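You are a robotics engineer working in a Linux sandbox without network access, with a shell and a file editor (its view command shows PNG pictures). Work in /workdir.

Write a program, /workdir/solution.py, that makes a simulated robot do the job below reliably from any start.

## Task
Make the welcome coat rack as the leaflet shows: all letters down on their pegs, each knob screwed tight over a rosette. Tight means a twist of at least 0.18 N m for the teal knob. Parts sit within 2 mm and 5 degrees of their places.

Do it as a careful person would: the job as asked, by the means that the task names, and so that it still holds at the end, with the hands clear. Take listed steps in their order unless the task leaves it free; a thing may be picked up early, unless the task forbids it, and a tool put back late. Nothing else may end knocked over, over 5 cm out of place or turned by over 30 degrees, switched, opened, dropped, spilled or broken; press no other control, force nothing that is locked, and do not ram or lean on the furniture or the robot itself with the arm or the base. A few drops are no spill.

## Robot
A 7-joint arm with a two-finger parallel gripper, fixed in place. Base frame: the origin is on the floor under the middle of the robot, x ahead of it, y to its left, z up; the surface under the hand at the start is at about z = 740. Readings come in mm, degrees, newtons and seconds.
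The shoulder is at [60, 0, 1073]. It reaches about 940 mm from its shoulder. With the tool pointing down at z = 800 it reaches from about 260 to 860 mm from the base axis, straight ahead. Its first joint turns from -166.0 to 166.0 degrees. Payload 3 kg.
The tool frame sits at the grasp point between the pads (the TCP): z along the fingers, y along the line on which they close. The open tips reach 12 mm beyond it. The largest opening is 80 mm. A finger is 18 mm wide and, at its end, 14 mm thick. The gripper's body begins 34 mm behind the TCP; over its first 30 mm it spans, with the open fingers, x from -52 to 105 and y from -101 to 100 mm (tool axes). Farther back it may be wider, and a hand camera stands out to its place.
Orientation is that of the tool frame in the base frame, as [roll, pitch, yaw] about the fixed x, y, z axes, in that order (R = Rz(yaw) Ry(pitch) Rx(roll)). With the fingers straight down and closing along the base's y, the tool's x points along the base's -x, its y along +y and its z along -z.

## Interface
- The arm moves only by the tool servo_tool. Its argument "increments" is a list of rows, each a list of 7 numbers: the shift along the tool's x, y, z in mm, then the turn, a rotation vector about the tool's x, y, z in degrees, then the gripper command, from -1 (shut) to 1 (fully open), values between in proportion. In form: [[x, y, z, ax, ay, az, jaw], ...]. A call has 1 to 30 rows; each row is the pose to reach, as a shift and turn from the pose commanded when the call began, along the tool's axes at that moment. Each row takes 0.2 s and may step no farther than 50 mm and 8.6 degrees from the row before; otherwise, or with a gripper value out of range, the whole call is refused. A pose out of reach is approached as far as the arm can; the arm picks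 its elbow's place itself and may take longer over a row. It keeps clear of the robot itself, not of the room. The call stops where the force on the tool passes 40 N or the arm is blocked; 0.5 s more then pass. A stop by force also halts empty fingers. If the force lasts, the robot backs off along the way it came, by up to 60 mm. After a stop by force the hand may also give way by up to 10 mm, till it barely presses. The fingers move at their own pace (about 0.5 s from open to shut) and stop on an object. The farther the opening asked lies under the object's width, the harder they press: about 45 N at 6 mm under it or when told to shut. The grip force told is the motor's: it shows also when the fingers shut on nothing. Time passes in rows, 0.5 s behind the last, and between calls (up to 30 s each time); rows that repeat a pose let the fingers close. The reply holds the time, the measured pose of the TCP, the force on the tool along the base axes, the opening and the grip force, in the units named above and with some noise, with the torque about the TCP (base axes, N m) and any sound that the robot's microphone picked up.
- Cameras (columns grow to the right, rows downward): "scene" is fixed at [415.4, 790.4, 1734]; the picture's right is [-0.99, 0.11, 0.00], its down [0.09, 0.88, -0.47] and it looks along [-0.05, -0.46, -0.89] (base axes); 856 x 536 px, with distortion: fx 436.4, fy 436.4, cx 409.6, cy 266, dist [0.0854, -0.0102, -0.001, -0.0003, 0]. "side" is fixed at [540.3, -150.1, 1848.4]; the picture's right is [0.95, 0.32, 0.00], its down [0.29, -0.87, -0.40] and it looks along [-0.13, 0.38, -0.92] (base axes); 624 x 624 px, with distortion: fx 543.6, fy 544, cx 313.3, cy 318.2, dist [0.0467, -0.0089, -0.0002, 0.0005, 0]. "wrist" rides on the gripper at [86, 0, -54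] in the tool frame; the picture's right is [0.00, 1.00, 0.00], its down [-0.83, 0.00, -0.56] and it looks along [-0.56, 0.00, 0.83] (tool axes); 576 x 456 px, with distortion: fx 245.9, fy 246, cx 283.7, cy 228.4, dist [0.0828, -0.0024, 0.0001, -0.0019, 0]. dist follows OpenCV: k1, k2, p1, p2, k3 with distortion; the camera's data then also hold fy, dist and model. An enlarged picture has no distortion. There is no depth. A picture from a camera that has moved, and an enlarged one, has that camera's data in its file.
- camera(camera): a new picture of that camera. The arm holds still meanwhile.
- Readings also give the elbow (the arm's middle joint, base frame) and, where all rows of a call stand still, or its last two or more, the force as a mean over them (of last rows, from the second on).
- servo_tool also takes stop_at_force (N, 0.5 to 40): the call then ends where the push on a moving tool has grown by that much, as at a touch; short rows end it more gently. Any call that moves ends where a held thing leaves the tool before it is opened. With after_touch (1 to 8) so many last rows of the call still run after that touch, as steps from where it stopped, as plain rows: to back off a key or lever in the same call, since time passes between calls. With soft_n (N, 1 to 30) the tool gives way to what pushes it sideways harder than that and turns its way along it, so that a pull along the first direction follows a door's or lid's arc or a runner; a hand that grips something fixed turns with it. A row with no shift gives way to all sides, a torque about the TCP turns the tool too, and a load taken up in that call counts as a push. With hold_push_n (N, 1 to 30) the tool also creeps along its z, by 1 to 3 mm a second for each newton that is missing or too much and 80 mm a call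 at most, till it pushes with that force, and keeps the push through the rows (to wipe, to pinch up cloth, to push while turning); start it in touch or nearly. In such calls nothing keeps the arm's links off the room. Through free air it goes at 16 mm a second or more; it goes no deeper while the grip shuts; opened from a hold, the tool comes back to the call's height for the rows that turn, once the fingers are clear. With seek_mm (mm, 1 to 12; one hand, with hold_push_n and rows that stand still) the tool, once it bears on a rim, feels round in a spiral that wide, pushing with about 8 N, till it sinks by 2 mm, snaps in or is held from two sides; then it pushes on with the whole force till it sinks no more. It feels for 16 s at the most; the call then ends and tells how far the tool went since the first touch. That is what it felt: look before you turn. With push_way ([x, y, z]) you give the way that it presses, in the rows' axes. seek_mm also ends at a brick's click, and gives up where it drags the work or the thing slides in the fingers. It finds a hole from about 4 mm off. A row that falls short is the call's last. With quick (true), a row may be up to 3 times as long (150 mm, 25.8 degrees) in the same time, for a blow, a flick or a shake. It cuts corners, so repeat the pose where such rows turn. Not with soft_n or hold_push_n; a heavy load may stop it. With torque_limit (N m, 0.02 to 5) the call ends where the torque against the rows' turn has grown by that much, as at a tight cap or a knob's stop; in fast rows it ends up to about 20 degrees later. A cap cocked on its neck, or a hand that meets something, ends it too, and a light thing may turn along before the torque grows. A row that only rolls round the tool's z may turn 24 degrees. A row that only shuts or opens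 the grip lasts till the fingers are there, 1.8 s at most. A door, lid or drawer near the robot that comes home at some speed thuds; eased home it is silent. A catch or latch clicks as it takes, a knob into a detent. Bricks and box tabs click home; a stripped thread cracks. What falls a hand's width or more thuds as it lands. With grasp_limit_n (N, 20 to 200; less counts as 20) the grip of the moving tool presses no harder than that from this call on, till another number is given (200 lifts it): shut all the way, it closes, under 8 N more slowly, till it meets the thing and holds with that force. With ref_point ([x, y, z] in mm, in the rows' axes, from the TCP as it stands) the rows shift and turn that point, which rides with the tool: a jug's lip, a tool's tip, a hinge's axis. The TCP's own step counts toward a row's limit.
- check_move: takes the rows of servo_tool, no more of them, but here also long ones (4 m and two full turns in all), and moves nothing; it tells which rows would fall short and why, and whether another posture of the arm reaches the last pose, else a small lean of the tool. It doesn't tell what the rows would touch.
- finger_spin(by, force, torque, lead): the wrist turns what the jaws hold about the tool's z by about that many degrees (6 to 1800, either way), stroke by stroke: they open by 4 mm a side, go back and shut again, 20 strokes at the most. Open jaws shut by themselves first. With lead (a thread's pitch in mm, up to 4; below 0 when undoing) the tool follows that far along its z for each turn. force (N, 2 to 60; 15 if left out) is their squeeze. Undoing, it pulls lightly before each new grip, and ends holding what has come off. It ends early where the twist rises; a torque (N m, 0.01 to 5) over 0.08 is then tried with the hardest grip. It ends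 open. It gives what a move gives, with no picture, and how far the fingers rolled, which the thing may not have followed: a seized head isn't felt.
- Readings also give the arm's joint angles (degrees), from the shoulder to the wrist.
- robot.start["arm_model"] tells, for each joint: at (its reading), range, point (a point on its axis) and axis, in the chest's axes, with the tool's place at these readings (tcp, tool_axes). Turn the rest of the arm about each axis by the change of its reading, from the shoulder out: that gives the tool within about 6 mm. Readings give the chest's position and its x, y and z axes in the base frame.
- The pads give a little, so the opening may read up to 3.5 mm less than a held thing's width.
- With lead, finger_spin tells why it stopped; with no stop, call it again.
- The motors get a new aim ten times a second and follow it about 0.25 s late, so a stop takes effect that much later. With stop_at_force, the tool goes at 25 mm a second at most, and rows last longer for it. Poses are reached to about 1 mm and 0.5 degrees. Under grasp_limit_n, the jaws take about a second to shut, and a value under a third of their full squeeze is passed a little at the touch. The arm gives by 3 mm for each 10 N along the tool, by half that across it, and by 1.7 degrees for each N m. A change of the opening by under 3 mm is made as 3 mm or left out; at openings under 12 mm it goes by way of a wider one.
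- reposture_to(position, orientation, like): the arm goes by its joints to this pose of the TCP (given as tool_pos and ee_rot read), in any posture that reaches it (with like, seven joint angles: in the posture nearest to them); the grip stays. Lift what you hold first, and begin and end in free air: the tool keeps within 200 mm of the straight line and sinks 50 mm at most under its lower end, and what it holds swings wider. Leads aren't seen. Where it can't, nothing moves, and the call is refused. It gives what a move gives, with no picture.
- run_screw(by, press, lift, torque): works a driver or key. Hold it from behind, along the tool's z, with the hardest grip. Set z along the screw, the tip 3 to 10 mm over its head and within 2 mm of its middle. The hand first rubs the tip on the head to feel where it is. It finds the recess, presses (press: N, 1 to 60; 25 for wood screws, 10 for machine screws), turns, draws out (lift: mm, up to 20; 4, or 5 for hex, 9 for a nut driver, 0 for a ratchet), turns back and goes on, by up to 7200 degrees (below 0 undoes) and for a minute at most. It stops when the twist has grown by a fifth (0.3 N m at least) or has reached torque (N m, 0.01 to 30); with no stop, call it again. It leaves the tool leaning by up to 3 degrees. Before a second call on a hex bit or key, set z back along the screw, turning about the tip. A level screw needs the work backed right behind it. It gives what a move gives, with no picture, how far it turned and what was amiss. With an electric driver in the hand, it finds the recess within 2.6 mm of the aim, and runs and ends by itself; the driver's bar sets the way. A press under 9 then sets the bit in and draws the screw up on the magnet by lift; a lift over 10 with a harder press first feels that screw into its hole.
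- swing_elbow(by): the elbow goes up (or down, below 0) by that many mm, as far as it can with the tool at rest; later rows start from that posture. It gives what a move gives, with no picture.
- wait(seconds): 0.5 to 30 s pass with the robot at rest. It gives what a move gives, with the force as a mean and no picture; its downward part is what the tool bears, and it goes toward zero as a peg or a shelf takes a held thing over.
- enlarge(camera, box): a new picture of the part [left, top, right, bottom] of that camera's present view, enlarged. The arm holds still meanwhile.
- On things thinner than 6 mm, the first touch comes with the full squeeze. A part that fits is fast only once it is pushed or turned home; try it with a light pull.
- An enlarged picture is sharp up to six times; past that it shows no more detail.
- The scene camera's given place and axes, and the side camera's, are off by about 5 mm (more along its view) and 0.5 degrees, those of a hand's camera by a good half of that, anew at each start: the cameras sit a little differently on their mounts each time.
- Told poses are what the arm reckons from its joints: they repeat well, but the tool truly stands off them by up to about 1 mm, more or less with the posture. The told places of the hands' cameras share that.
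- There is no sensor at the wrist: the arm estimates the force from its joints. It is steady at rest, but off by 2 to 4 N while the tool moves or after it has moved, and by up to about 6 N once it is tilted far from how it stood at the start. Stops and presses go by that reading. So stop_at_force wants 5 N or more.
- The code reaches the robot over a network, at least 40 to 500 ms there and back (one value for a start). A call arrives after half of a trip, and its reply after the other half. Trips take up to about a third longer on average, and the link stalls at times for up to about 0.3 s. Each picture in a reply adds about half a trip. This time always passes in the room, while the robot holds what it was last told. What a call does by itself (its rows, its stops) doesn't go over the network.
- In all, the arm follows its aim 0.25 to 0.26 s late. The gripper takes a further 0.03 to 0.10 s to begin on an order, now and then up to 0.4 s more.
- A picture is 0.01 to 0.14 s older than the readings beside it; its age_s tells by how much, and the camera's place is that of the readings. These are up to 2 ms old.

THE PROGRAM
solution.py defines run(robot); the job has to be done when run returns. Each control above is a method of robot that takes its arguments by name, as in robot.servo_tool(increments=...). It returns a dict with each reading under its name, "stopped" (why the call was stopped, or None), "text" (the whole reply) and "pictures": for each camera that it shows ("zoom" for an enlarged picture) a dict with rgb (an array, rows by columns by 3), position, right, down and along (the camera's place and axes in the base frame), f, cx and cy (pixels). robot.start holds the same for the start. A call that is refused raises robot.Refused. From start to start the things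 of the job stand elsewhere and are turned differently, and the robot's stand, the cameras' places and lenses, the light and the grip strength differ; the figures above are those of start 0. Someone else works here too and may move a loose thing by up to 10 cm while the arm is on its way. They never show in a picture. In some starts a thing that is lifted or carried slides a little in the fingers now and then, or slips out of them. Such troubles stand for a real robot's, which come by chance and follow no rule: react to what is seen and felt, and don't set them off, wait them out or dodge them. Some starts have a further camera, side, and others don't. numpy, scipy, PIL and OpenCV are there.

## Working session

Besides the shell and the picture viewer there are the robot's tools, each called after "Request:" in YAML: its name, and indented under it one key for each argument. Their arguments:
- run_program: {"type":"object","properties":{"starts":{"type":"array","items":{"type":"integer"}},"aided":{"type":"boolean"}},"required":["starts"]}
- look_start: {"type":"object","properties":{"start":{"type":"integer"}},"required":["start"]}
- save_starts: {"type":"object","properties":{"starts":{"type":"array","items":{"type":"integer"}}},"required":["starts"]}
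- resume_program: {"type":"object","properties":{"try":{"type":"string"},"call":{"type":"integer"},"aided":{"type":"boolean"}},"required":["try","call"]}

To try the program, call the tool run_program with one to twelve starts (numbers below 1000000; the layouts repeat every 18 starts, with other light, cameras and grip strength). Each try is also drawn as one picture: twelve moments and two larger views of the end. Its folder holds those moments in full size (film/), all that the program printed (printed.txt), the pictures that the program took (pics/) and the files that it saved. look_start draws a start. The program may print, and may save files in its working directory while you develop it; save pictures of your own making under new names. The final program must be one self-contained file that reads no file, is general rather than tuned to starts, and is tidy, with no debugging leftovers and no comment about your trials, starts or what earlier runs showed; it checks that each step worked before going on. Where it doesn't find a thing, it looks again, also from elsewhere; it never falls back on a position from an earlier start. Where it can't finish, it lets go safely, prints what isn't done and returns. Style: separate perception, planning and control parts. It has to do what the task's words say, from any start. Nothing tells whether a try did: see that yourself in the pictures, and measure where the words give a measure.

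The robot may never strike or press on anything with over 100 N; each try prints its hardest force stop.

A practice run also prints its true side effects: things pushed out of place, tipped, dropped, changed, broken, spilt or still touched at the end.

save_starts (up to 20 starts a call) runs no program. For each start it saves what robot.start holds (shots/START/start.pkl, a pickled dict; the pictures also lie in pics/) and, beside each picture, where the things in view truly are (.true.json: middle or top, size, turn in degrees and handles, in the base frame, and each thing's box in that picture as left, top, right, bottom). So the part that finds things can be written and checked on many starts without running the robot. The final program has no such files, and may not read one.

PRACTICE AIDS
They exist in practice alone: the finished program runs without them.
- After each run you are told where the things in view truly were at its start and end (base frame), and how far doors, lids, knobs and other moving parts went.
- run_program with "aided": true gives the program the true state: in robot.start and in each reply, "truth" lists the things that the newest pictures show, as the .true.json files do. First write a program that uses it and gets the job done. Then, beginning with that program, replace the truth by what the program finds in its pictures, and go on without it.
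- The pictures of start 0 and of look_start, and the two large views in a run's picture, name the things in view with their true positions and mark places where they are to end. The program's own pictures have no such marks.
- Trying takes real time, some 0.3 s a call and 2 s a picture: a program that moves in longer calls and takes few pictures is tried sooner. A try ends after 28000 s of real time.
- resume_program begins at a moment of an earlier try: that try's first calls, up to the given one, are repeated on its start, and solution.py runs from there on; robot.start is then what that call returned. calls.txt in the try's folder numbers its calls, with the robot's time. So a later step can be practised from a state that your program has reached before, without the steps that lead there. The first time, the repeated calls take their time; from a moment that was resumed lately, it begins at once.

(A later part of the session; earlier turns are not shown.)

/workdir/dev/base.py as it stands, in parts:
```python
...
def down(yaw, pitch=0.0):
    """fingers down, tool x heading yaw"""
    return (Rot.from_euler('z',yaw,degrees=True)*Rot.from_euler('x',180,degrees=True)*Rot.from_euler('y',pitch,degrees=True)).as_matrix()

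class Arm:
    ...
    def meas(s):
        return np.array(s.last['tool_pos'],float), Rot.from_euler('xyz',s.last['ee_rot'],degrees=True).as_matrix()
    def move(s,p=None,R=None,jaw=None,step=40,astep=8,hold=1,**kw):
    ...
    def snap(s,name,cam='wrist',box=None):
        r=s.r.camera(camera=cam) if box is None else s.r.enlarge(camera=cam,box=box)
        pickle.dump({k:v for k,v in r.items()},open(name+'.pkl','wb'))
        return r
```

Request:
run_program:
  starts: [6]
  aided: true

```text
start 6: the program ran to its end; ended at 9 s after 13 calls; force stops 0; side effects: none; picture: runs/002_start6/film.png
truly, at the start (base frame, mm): blue plank middle [420.0, 480.0, 761.0], turned -52.0 degrees; wooden w letter middle [310.0, 338.0, 748.0], turned 32.0 degrees; wooden e letter middle [27.0, 673.0, 748.0], turned -107.0 degrees; wooden l letter middle [138.0, 544.0, 748.0], turned -134.0 degrees; wooden c letter middle [253.0, 797.0, 748.0], turned 51.0 degrees; wooden o letter middle [177.0, 846.0, 748.0], turned -74.0 degrees; wooden m letter middle [175.0, 685.0, 748.0], turned 31.0 degrees; wooden e letter middle [117.0, 752.0, 748.0], turned -77.0 degrees; gilt rosette middle [635.0, 250.0, 745.0], turned 109.0 degrees; gilt rosette middle [561.0, 173.0, 745.0], turned 88.0 degrees; gilt rosette middle [693.0, 306.0, 745.0], turned -165.0 degrees; teal knob middle [599.0, 106.0, 758.0], turned 158.0 degrees; teal knob middle [795.0, 279.0, 758.0], turned 139.0 degrees; teal knob middle [717.0, 398.0, 758.0], turned -178.0 degrees
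truly, at the end (base frame, mm): blue plank middle [420.0, 480.0, 761.0], turned -52.0 degrees; wooden w letter middle [310.0, 338.0, 748.0], turned 32.0 degrees; wooden e letter middle [27.0, 673.0, 748.0], turned -107.0 degrees; wooden l letter middle [138.0, 544.0, 748.0], turned -134.0 degrees; wooden c letter middle [253.0, 797.0, 748.0], turned 51.0 degrees; wooden o letter middle [177.0, 846.0, 748.0], turned -74.0 degrees; wooden m letter middle [175.0, 685.0, 748.0], turned 31.0 degrees; wooden e letter middle [117.0, 752.0, 748.0], turned -77.0 degrees; gilt rosette middle [635.0, 250.0, 745.0], turned 109.0 degrees; gilt rosette middle [561.0, 173.0, 745.0], turned 88.0 degrees; gilt rosette middle [693.0, 306.0, 745.0], turned -165.0 degrees; teal knob middle [599.0, 106.0, 758.0], turned 158.0 degrees; teal knob middle [795.0, 279.0, 758.0], turned 139.0 degrees; teal knob middle [717.0, 398.0, 758.0], turned -178.0 degrees; coat rack leaflet middle [601.0, 662.0, 873.0], turned -47.0 degrees
on': array([350.6, 387.9, 953.3]), 'right': array([-6.163e-01,  7.876e-01,  4.000e-04]), 'down': array([0.6521, 0.5099, 0.5611]), 'along': array([ 0.4416,  0.346 , -0.8278]), 'f': 505.0, 'cx': 278.9, 'cy': 444.5, 'age_s': 0.097} (454, 576, 3)
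{'stopped': None, 'text': 'every row is in reach', 'every row is in reach': '', 'truth': [{'name': 'blue plank', 'centre': [420.0, 480.0, 761.0], 'size': [470.0, 165.0, 43.0], 'yaw': -52.0, 'tilt': 0, 'foot_top_z': [740.0, 783.0]}, {'name': 'wooden w letter', 'centre': [310.0, 338.0, 748.0], 'size': [70.0, 56.0, 16.0], 'yaw': 32.0, 'tilt': 0, 'foot_top_z': [740.0, 756.0]}, {'name': 'wooden e letter', 'centre': [27.0, 673.0, 748.0], 'size': [40.0, 56.0, 16.0], 'yaw': -107.0, 'tilt': 0, 'foot_top_z': [740.0, 756.0]}, {'name': 'wooden l letter', 'centre': [138.0, 544.0, 748.0], 'size': [37.0, 56.0, 16.0], 'yaw': -134.0, 'tilt': 0, 'foot_top_z': [740.0, 756.0]}, {'name': 'wooden c letter', 'centre': [253.0, 797.0, 748.0], 'size': [48.0, 56.0, 16.0], 'yaw': 51.0, 'tilt': 0, 'foot_top_z': [740.0, 756.0]}, {'name': 'wooden o letter', 'centre': [177.0, 846.0, 748.0], 'size': [53.0, 55.0, 16.0], 'yaw': -74.0, 'tilt': 0, 'foot_top_z': [740.0, 756.0]}, {'name': 'wooden m letter', 'centre': [175.0, 685.0, 748.0], 'size': [60.0, 56.0, 16.0], 'yaw': 31.0, 'tilt': 0, 'foot_top_z': [740.0, 756.0]}, {'name': 'wooden e letter', 'centre': [117.0, 752.0, 748.0], 'size': [40.0, 56.0, 16.0], 'yaw': -77.0, 'tilt': 0, 'foot_top_z': [740.0, 756.0]}, {'name': 'gilt rosette', 'centre': [635.0, 250.0, 745.0], 'size': [48.0, 48.0, 10.0], 'yaw': 109.0, 'tilt': 0, 'foot_top_z': [740.0, 750.0]}, {'name': 'gilt rosette', 'centre': [561.0, 173.0, 745.0], 'size': [48.0, 48.0, 10.0], 'yaw': 88.0, 'tilt': 0, 'foot_top_z': [740.0, 750.0]}, {'name': 'gilt rosette', 'centre': [693.0, 306.0, 745.0], 'size': [48.0, 48.0, 10.0], 'yaw': -165.0, 'tilt': 0, 'foot_top_z': [740.0, 750.0]}, {'name': 'teal knob', 'centre': [599.0, 106.0, 758.0], 'size': [36.0, 36.0, 36.0], 'yaw': 158.0, 'tilt': 0, 'foot_top_z': [740.0,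 776.0]}, {'name': 'teal knob', 'centre': [795.0, 279.0, 758.0], 'size': [36.0, 36.0, 36.0], 'yaw': 139.0, 'tilt': 0, 'foot_top_z': [740.0, 776.0]}, {'name': 'teal knob', 'centre': [717.0, 398.0, 758.0], 'size': [36.0, 36.0, 36.0], 'yaw': -178.0, 'tilt': 0, 'foot_top_z': [740.0, 776.0]}, {'name': 'coat rack leaflet', 'centre': [601.0, 662.0, 873.0], 'size': [420.0, 193.0, 265.0], 'yaw': -47.0, 'tilt': 0, 'foot_top_z': [740.0, 1005.0]}], 'pictures': {}}
```

```bash
cd /workdir; ls -R runs/002_start6; cat runs/002_start6/calls.txt; cut -c1-400 runs/002_start6/printed.txt
```

```text
runs/002_start6:
a.pkl
b.pkl
c.pkl
calls.txt
d.pkl
film
film.png
pics
printed.txt
solution.py

runs/002_start6/film:
00_0s.png
01_0s.png
02_0s.png
03_6s.png
04_6s.png
05_6s.png
06_6s.png
07_6s.png
08_6s.png
09_9s.png
10_9s.png
11_9s.png

runs/002_start6/pics:
000_scene.json
000_scene.png
000_side.json
000_side.png
000_wrist.json
000_wrist.png
001_zoom.json
001_zoom.png
002_zoom.json
002_zoom.png
003_zoom.json
003_zoom.png
004_zoom.json
004_zoom.png
005_zoom.json
005_zoom.png
007_wrist.json
007_wrist.png
010_wrist.json
010_wrist.png
012_wrist.json
012_wrist.png
013_zoom.json
013_zoom.png
1 0.2 s enlarge
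2 0.5 s enlarge
3 0.8 s enlarge
4 1.1 s enlarge
5 1.5 s enlarge
6 4.4 s servo_tool
7 4.6 s camera
8 6.2 s servo_tool
9 6.5 s camera
10 8.2 s servo_tool
11 8.4 s camera
12 8.8 s enlarge
13 9.1 s check_move
2.25 times; it has an f, cx and cy of its own {'position': array([-533.6,  472.4, 1385. ]), 'right': array([-0.0319, -0.9995,  0.    ]), 'down': array([-0.5571,  0.0178, -0.8303]), 'along': array([ 0.8298, -0.0264, -0.5574]), 'f': 1518.5, 'cx': 737.7, 'cy': 482.4, 'age_s': 0.093} (537, 856, 3)
time: 4.4
tool_pos: [400.1, 400.3, 999.5]
ee_rot: [-179.9, 0.1, -141.9]
ft_force: [1.8, 1.5, 0.1]
moment: [-0.18, -0.04, 0.1]
finger_gap: 80.1
grip_force: 0.1
joint angles: [27.8, 1.2, 21.9, 128.5, -0.7, 50.4, 12.1]
elbow: [118.9, 66.0, 1387.0]
joints allow a turn about the tool's z of: [100.0, -220.0]
chest position: [0.0, 0.0, 1073.1]
chest axes: [[1.0, 0.0001, 0.0], [-0.0001, 1.0, 0.0], [0.0, 0.0, 1.0]] []
time: 6.2
tool_pos: [420.4, 440.1, 949.8]
ee_rot: [-179.9, 20.0, -141.8]
ft_force: [1.4, -0.6, 1.2]
moment: [0.03, 0.06, 0.25]
finger_gap: 80.1
grip_force: 0.1
joint angles: [30.4, 8.0, 19.2, 135.5, -20.8, 18.3, 29.5]
elbow: [150.9, 85.0, 1374.9]
joints allow a turn about the tool's z of: [90.0, -270.0]
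chest position: [0.0, 0.0, 1073.1]
chest axes: [[1.0, 0.0, 0.0], [0.0, 1.0, 0.0], [0.0, 0.0, 1.0]]
time: 8.2
tool_pos: [419.5, 439.7, 900.2]
ee_rot: [-180.0, 0.0, -142.0]
ft_force: [1.3, 1.4, -0.1]
moment: [-0.1, 0.09, 0.19]
finger_gap: 80.1
grip_force: 0.1
joint angles: [28.8, 18.5, 22.2, 123.1, -10.6, 40.2, 20.1]
elbow: [195.9, 110.0, 1348.1]
joints allow a turn about the tool's z of: [110.0, -260.0]
chest position: [0.0, 0.0, 1073.1]
chest axes: [[1.0, 0.0, 0.0], [0.0, 1.0, 0.0], [0.0, 0.0, 1.0]]
2.05 times; it has an f, cx and cy of its own {'position': array([350.6, 387.9, 953.3]), 'right': array([-6.163e-01,  7.876e-01,  4.000e-04]), 'down': array([0.6521, 0.5099, 0.5611]), 'along': array([ 0.4416,  0.346 , -0.8278]), 'f': 505.0, 'cx': 278.9, 'cy': 444.5, 'age_s': 0.097} (454, 576, 3)
{'stopped': None, 'text': 'every row is in reach', 'every row is in reach': '', 'truth': [{'name': 'blue plank', 'centre': [420.0, 480.0, 761.0], 'size': [470.0, 165.0, 43.0], 'yaw': -52.0, 'tilt': 0, 'foot_top_z': [740.0, 783.0]}, {'name': 'wooden w letter', 'centre': [310.0, 338.0, 748.0], 'size': [70.0, 56.0, 16.0], 'yaw': 32.0, 'tilt': 0, 'foot_top_z': [740.0, 756.0]}, {'name': 'wooden e lette
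```

View /workdir/runs/002_start6/pics/001_zoom.png

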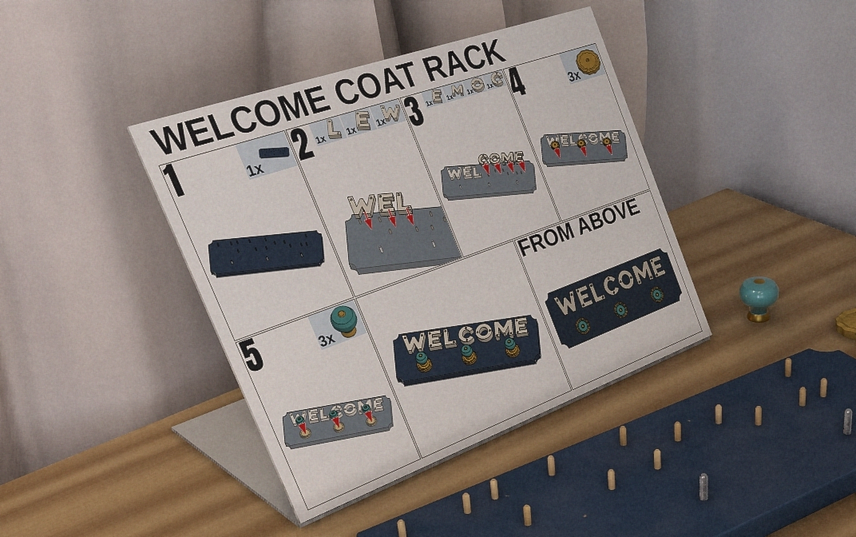

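```bash
cd /workdir/runs/002_start6/pics; python3 -c "
import cv2,numpy as np
a=[cv2.resize(cv2.imread(f'00{i}_zoom.png'),(856,536)) for i in (2,3,4,5)]
cv2.imwrite('/tmp/a.png',np.vstack([np.hstack(a[:2]),np.hstack(a[2:])]))
a=[cv2.resize(cv2.imread(f),(864,684),interpolation=cv2.INTER_CUBIC) for f in ('007_wrist.png','010_wrist.png','012_wrist.png','013_zoom.png')]
cv2.imwrite('/tmp/b.png',np.vstack([np.hstack(a[:2]),np.hstack(a[2:])]))
"
```

```text
(no output)
```

View /tmp/a.png

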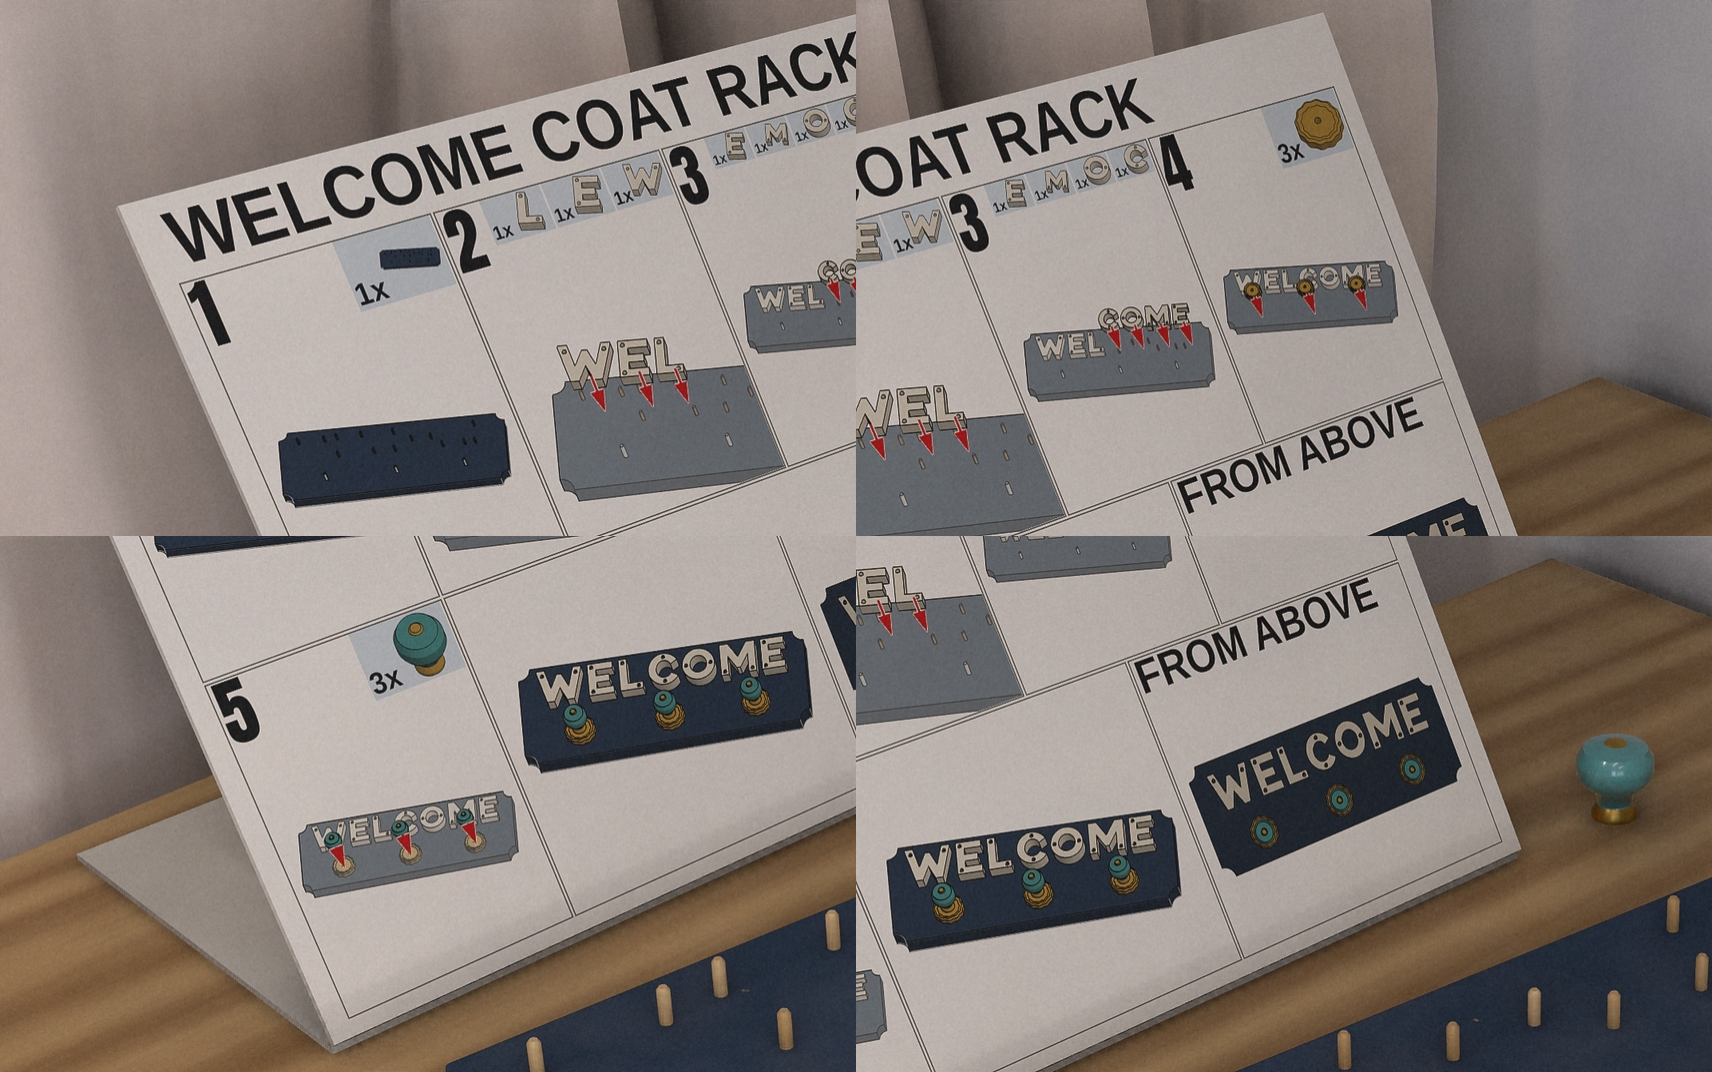

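View /tmp/b.png

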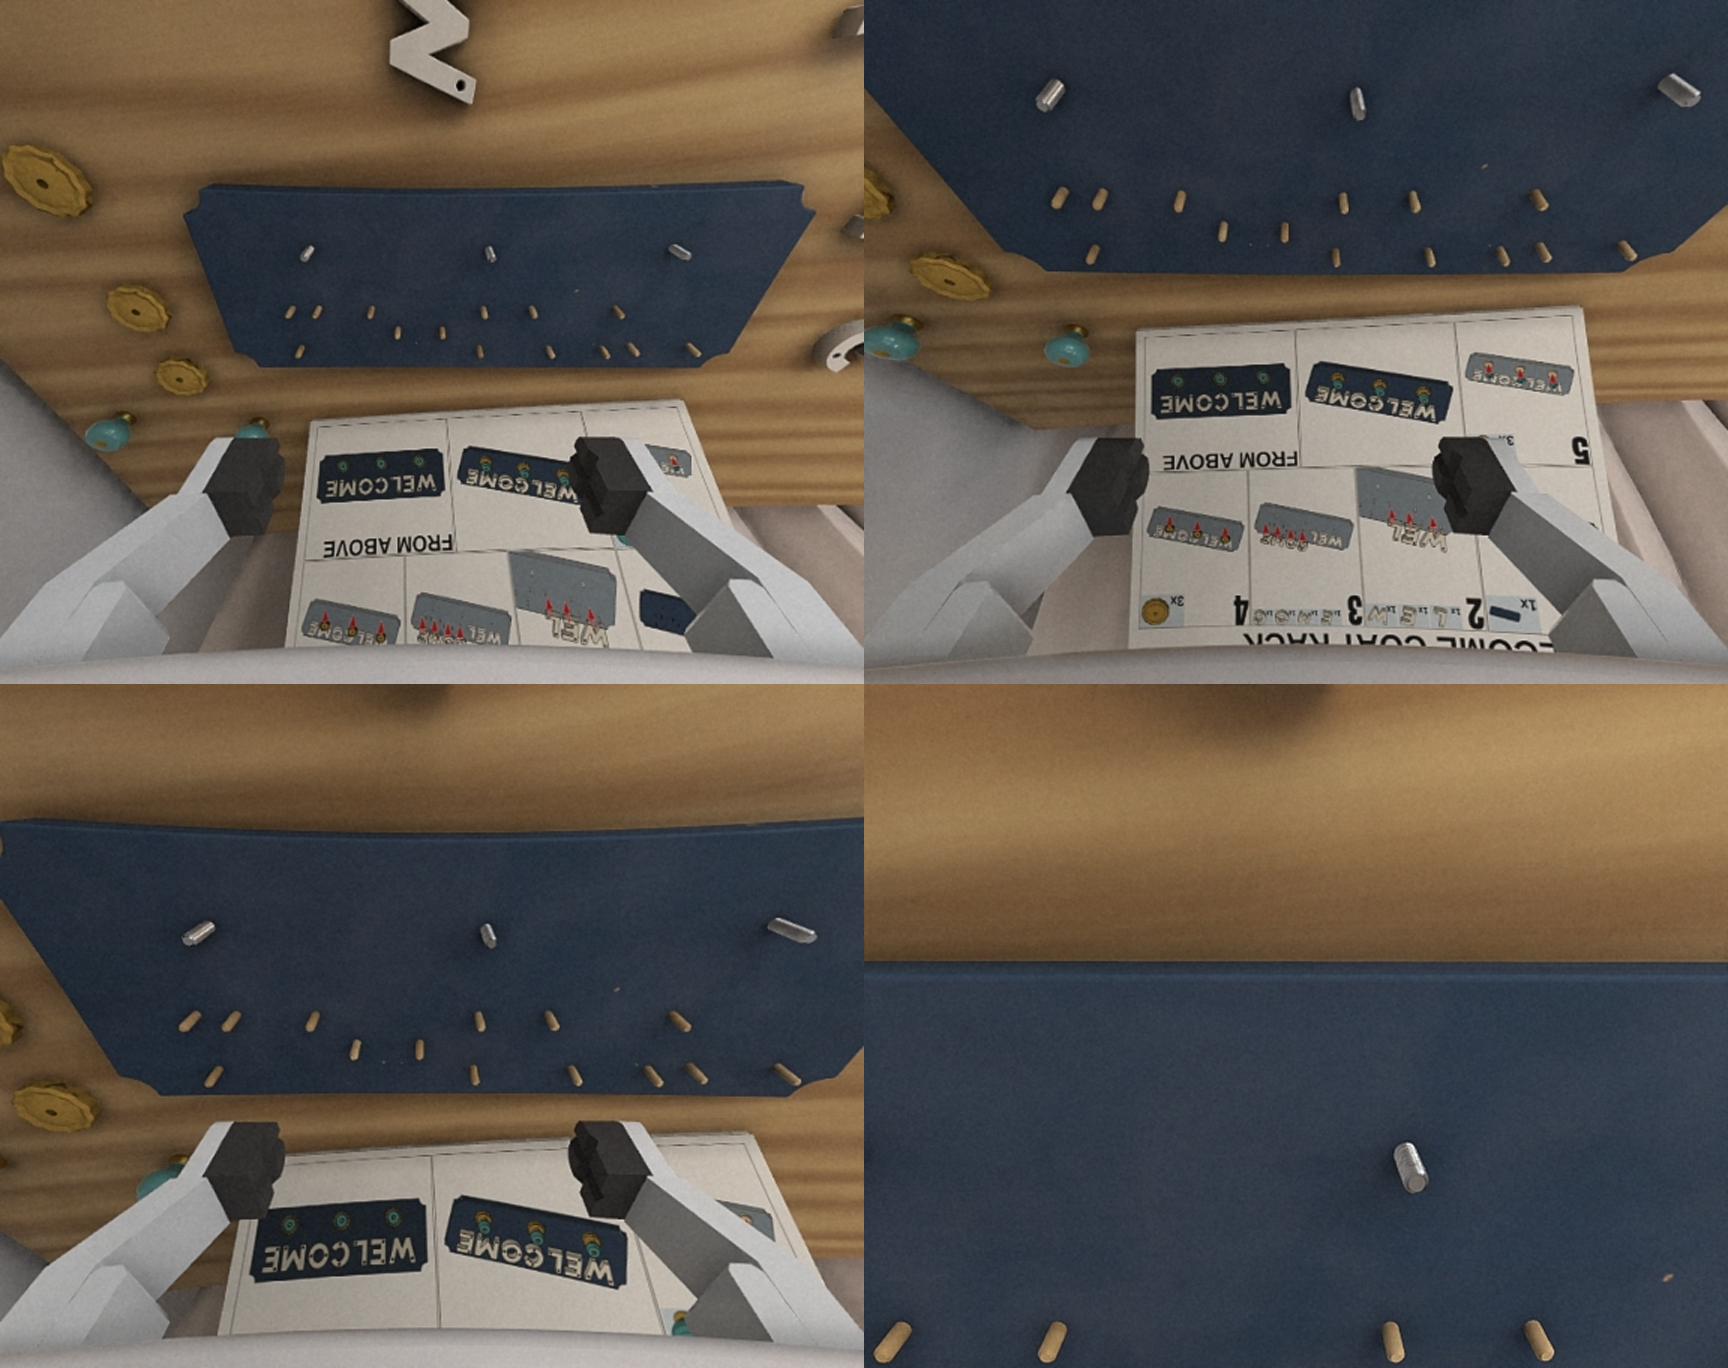

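```bash
cd /workdir; cat >> dev/base.py <<'E'

CAMP=np.array([86,0,-54.])
def view_pose(target,yaw,dist,ang,pitch=0.0):
    """tool pose such that target lies dist away from the camera, ang degrees off tool z toward the fingers"""
    R=down(yaw,pitch)
    d=np.array([-math.sin(math.radians(ang)),0,math.cos(math.radians(ang))])
    return np.array(target)-R@(CAMP+dist*d),R
def proj(pic,P):
    P=np.atleast_2d(P)-pic['position']
    x=P@pic['right'];y=P@pic['down'];z=P@pic['along']
    x=x/z;y=y/z
    if 'dist' in pic:
        k1,k2,p1,p2,k3=pic['dist']; r2=x*x+y*y; k=1+k1*r2+k2*r2*r2
        x,y=x*k+2*p1*x*y+p2*(r2+2*x*x), y*k+p1*(r2+2*y*y)+2*p2*x*y
    return np.c_[pic['cx']+pic['f']*x,pic['cy']+pic.get('fy',pic['f'])*y]
def wristpic(a):
    p,R=a.meas(); w=dict(a.r.start['pictures']['wrist'])
    p0=np.array(a.r.start['tool_pos']);R0=Rot.from_euler('xyz',a.r.start['ee_rot'],degrees=True).as_matrix()
    w['position']=p+R@R0.T@(w['position']-p0)
    for k in ('right','down','along'): w[k]=R@R0.T@w[k]
    return w
def box_for(pic,pts,m=6):
    uv=proj(pic,pts); H,W=pic['rgb'].shape[:2]
    lo=uv.min(0)-m;hi=uv.max(0)+m
    return [int(max(0,lo[0])),int(max(0,lo[1])),int(min(W,hi[0])),int(min(H,hi[1]))]
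def ring(c,r,z0,z1):
    t=np.linspace(0,2*np.pi,12)
    return np.array([[c[0]+r*np.cos(x),c[1]+r*np.sin(x),z] for x in t for z in (z0,z1)])
E
cat dev/base.py > solution.py; cat >> solution.py <<'E'
def run(robot):
    a=Arm(robot)
    T=[dict(name='plank',centre=[536,85,762])]
    k=0
    a.move([450,200,1000],down(180),jaw=1)
    sc=robot.start['pictures']['scene']
    for yaw in (90,135,180,225,270,360):
        a.move([430,250,900],down(yaw))
        b=box_for(sc,ring([430,250],125,880,1050)); a.snap(f'hand_{yaw}','scene',b)
        sd=robot.start['pictures']['side']
        b=box_for(sd,ring([430,250],125,880,1050)); a.snap(f'handside_{yaw}','side',b)
    # plank
    for yaw in (360,315,270,225,180,135,90):
        for (dy,dist,ang,pitch) in ((0,260,22,0),):
            p,R=view_pose([536,85+dy,762],yaw,dist,ang,pitch); a.move(p,R,hold=2)
            a.snap(f'plank_{yaw}')
            a.snap(f'plankz_{yaw}',box=[144,60,432,288])
    for yaw,pitch in ((90,0),(180,-15),(180,20),(270,0),(360,0)):
        for dy in (150,50,-50,-150):
            p,R=view_pose([550,85+dy,762],yaw,170,25,pitch); a.move(p,R,hold=2)
            a.snap(f'pz_{yaw}_{pitch}_{dy}',box=[164,90,404,280])
    a.move([450,200,950],down(270))
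    things={'C':(595,524),'E1':(340,417),'E2':(369,260),'L':(378,584),'M':(380,146),'O':(463,565),'W':(499,466),'R':(472,-226),'K':(559,-250)}
    for n,c in things.items():
        az=math.degrees(math.atan2(c[1],c[0]-60))
        a.move([a.p[0],a.p[1],900])
        views=[(az+330,150,3,0),(az+270,160,30,0),(az+180,160,35,0),(az+90,160,30,0)]
        if n in 'KR': views.append((az+180,200,35,-30))
        for i,(yaw,dist,ang,pitch) in enumerate(views):
            p,R=view_pose([*c,756],yaw,dist,ang,pitch)
            if i==0:
                a.move([p[0],p[1],900],down(az+230))
            a.move(p,R,hold=2)
            w=wristpic(a)
            a.snap(f'{n}_{i}',box=box_for(w,ring(c,48 if n not in 'KR' else 28,740,756 if n!='K' else 776),4))
        a.move(None,down(az+180))
    a.move([500,85,860],down(180))
    for j in (1,0.4,0,-0.5,-1):
        a.move(jaw=j,hold=4); a.snap(f'f_{j}',box=[120,240,450,420])
E
```

```text
(no output)
```

Request:
run_program:
  starts: [11]
  aided: true

```text
start 11: the program ran to its end; ended at 316 s after 195 calls; force stops 0; side effects: none; picture: runs/003_start11/film.png
truly, at the start (base frame, mm): blue plank middle [536.0, 85.0, 761.0], turned -89.0 degrees; wooden w letter middle [499.0, 466.0, 748.0], turned 29.0 degrees; wooden e letter middle [340.0, 417.0, 748.0], turned -3.0 degrees; wooden l letter middle [378.0, 584.0, 748.0], turned 95.0 degrees; wooden c letter middle [595.0, 524.0, 748.0], turned -20.0 degrees; wooden o letter middle [463.0, 565.0, 748.0], turned 69.0 degrees; wooden m letter middle [380.0, 146.0, 748.0], turned 35.0 degrees; wooden e letter middle [369.0, 260.0, 748.0], turned 109.0 degrees; gilt rosette middle [472.0, -226.0, 745.0], turned 80.0 degrees; gilt rosette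 middle [367.0, -211.0, 745.0], turned 154.0 degrees; gilt rosette middle [392.0, -16.0, 745.0], turned 128.0 degrees; teal knob middle [559.0, -250.0, 758.0], turned 136.0 degrees; teal knob middle [749.0, -240.0, 758.0], turned -52.0 degrees; teal knob middle [780.0, -107.0, 758.0], turned 55.0 degrees
truly, at the end (base frame, mm): blue plank middle [536.0, 85.0, 761.0], turned -89.0 degrees; wooden w letter middle [499.0, 466.0, 748.0], turned 29.0 degrees; wooden e letter middle [340.0, 417.0, 748.0], turned -3.0 degrees; wooden l letter middle [378.0, 584.0, 748.0], turned 95.0 degrees; wooden c letter middle [595.0, 524.0, 748.0], turned -20.0 degrees; wooden o letter middle [463.0, 565.0, 748.0], turned 69.0 degrees; wooden m letter middle [380.0, 146.0, 748.0], turned 35.0 degrees; wooden e letter middle [369.0, 260.0, 748.0], turned 109.0 degrees; gilt rosette middle [472.0, -226.0, 745.0], turned 80.0 degrees; gilt rosette middle [367.0, -211.0, 745.0], turned 154.0 degrees; gilt rosette middle [392.0, -16.0, 745.0], turned 128.0 degrees; teal knob middle [559.0, -250.0, 758.0], turned 136.0 degrees; teal knob middle [749.0, -240.0, 758.0], turned -52.0 degrees; teal knob middle [780.0, -107.0, 758.0], turned 55.0 degrees; coat rack leaflet middle [763.0, 183.0, 873.0], turned -96.0 degrees
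```

```bash
cd /workdir; cat > dev/mont.py <<'E'
import pickle,cv2,numpy as np,sys,glob,os
def load(f):
    r=pickle.load(open(f,'rb')); return r,list(r['pictures'].values())[0]
def mont(ims,cols,w,h,out,names=None):
    t=[]
    for i,im in enumerate(ims):
        s=min(w/im.shape[1],h/im.shape[0]); r=cv2.resize(im,None,fx=s,fy=s,interpolation=cv2.INTER_AREA if s<1 else cv2.INTER_CUBIC)
        c=np.zeros((h,w,3),np.uint8); c[:min(h,r.shape[0]),:min(w,r.shape[1])]=r[:h,:w]
        if names: cv2.putText(c,names[i],(3,16),0,0.55,(0,255,255),1)
        t.append(c)
    while len(t)%cols: t.append(np.zeros((h,w,3),np.uint8))
    cv2.imwrite(out,np.vstack([np.hstack(t[i:i+cols]) for i in range(0,len(t),cols)]))
if __name__=='__main__':
    out,cols,w,h=sys.argv[1],*map(int,sys.argv[2:5]); fs=sys.argv[5:]
    ims=[cv2.imread(f) if f.endswith('png') else load(f)[1]['rgb'][:,:,::-1] for f in fs]
    mont(ims,cols,w,h,out,[os.path.basename(f)[:-4] for f in fs])
E
cd runs/003_start11; python3 ../../dev/mont.py /tmp/a.png 3 576 456 {W,E1,L,C,O,M,E2,R,K}_0.pkl;  python3 ../../dev/mont.py /tmp/b.png 4 440 380 hand_*.pkl handside_*.pkl;  python3 ../../dev/mont.py /tmp/c.png 4 440 380 K_[1-4].pkl R_[1-4].pkl f_1.pkl f_0.4.pkl f_0.pkl f_-1.pkl
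```

```text
(no output)
```

View /tmp/a.png

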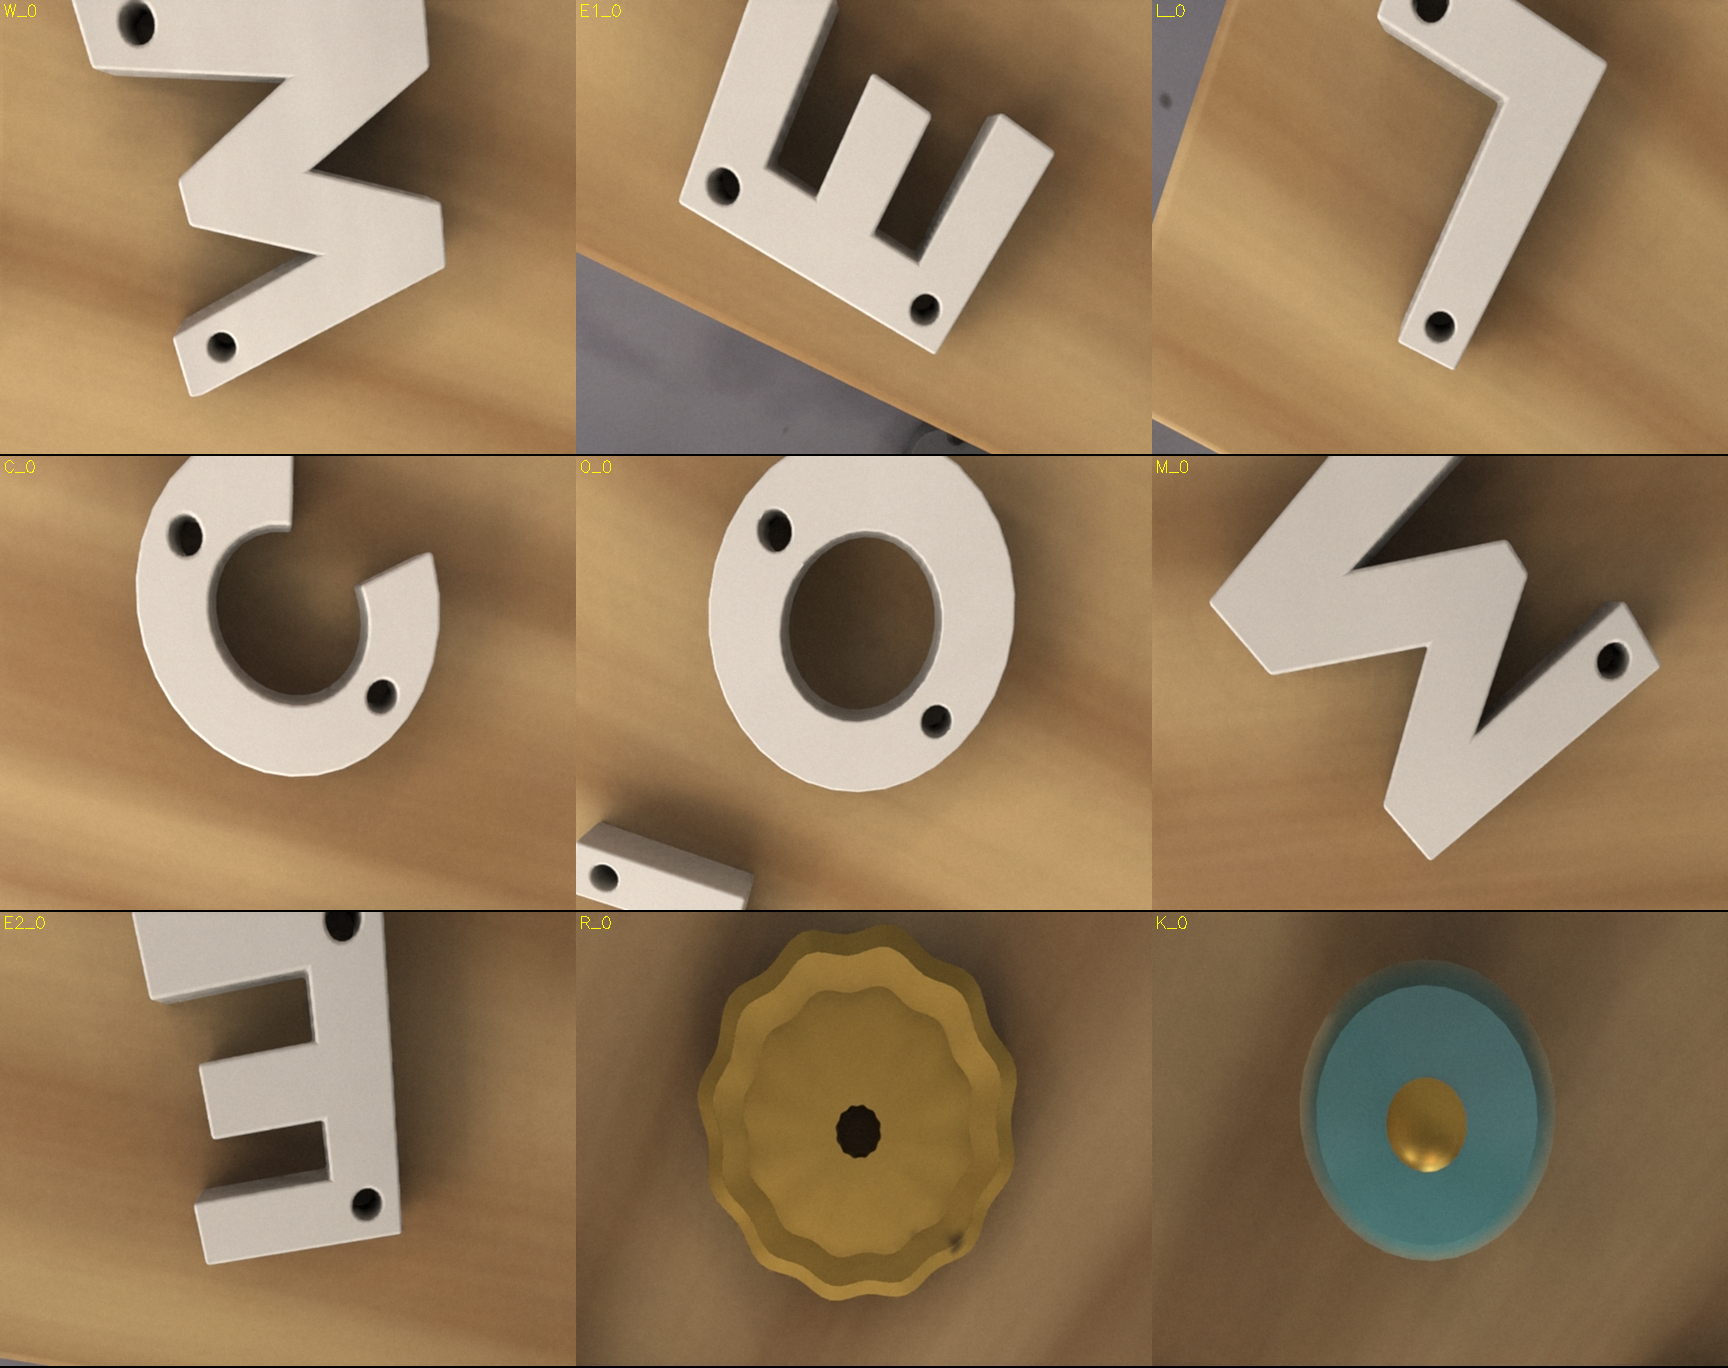

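View /tmp/b.png

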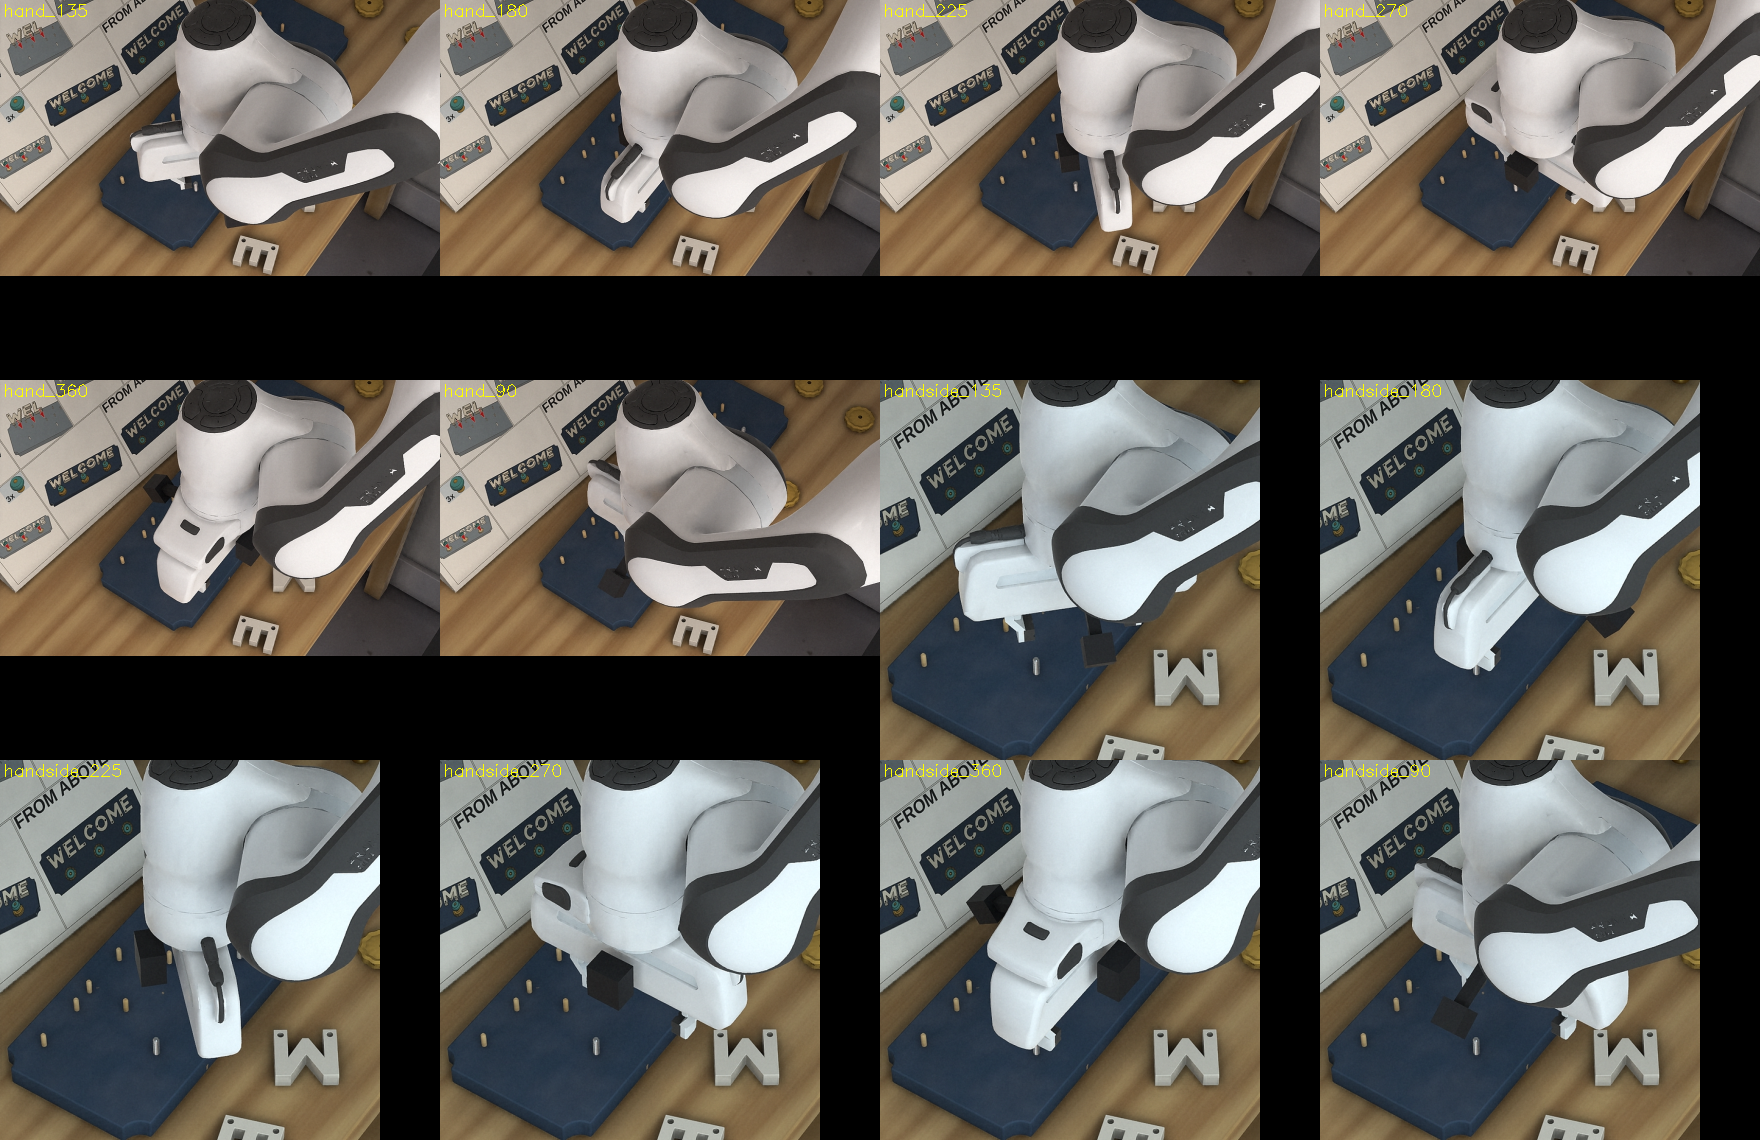

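View /tmp/c.png

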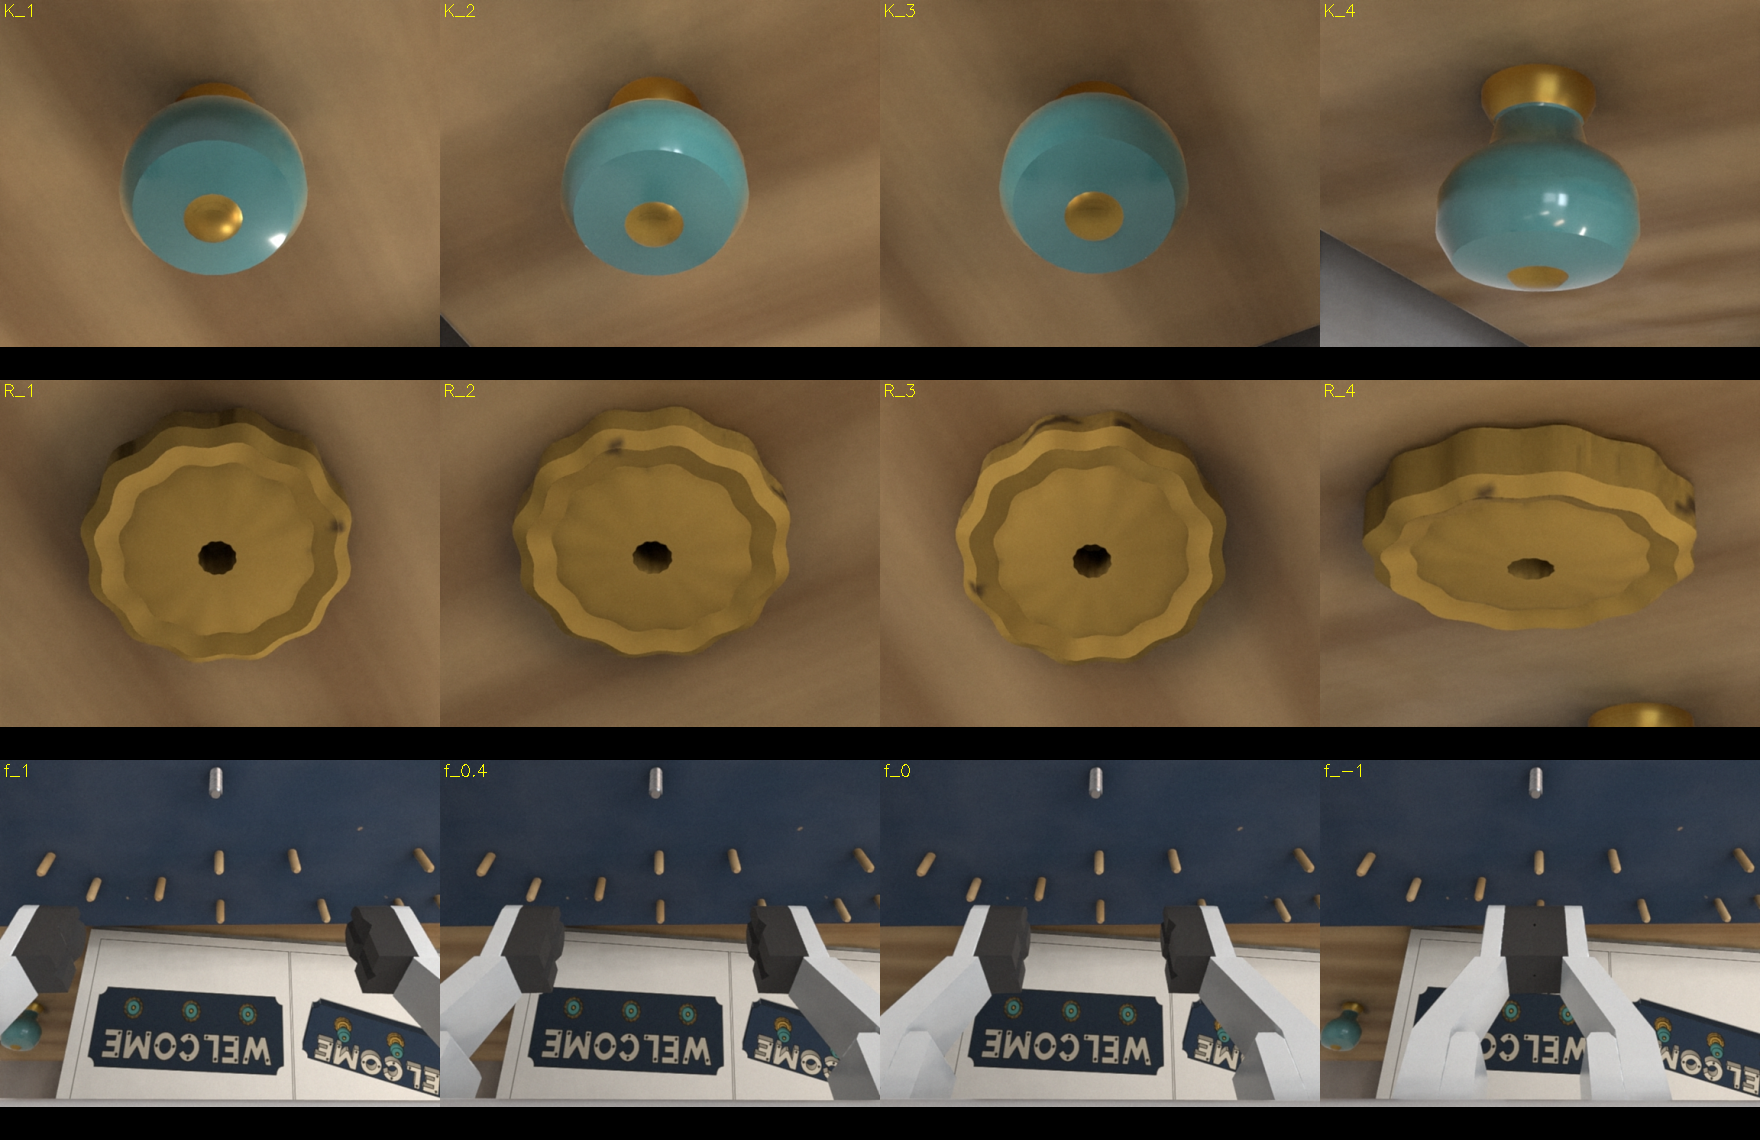

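```bash
cd /workdir/runs/003_start11; python3 ../../dev/mont.py /tmp/a.png 3 576 456 plank_360.pkl plank_270.pkl plankz_180.pkl pz_90_0_50.pkl pz_180_-15_50.pkl pz_180_20_50.pkl pz_270_0_50.pkl pz_360_0_50.pkl pz_180_20_-150.pkl; python3 ../../dev/mont.py /tmp/b.png 4 432 342 {W,M,C}_{1,2,3}.pkl O_1.pkl E1_1.pkl L_1.pkl; python3 -c "
import sys;sys.path.insert(0,'../../dev')
from mont import *
r,p=load('plank_270.pkl'); print(r.keys(), r['text']); print({k:v for k,v in p.items() if k!='rgb'})
r,p=load('K_1.pkl'); print(r.keys(), r['text']); print({k:v for k,v in p.items() if k!='rgb'})
"
```

```text
dict_keys(['stopped', 'text', 'taken', 'truth', 'pictures']) taken
{'position': array([ 535.5,  -13.8, 1002.6]), 'right': array([-1.    ,  0.0021,  0.0018]), 'down': array([0.0027, 0.8253, 0.5646]), 'along': array([-3.000e-04,  5.646e-01, -8.253e-01]), 'f': 245.9, 'cx': 283.7, 'cy': 228.4, 'fy': 246.0, 'dist': array([ 0.0828, -0.0024,  0.0001, -0.0019,  0.    ]), 'model': 'radial', 'age_s': 0.054}
dict_keys(['stopped', 'text', '4.12 times; it has an f, cx and cy of its own', 'truth', 'pictures']) 4.12 times; it has an f, cx and cy of its own
{'position': array([ 522.1, -322.6,  894.5]), 'right': array([-0.8936,  0.4488,  0.0031]), 'down': array([0.3724, 0.7375, 0.5634]), 'along': array([ 0.2507,  0.5046, -0.8261]), 'f': 1012.3, 'cx': 288.5, 'cy': 291.7, 'age_s': 0.043}
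```

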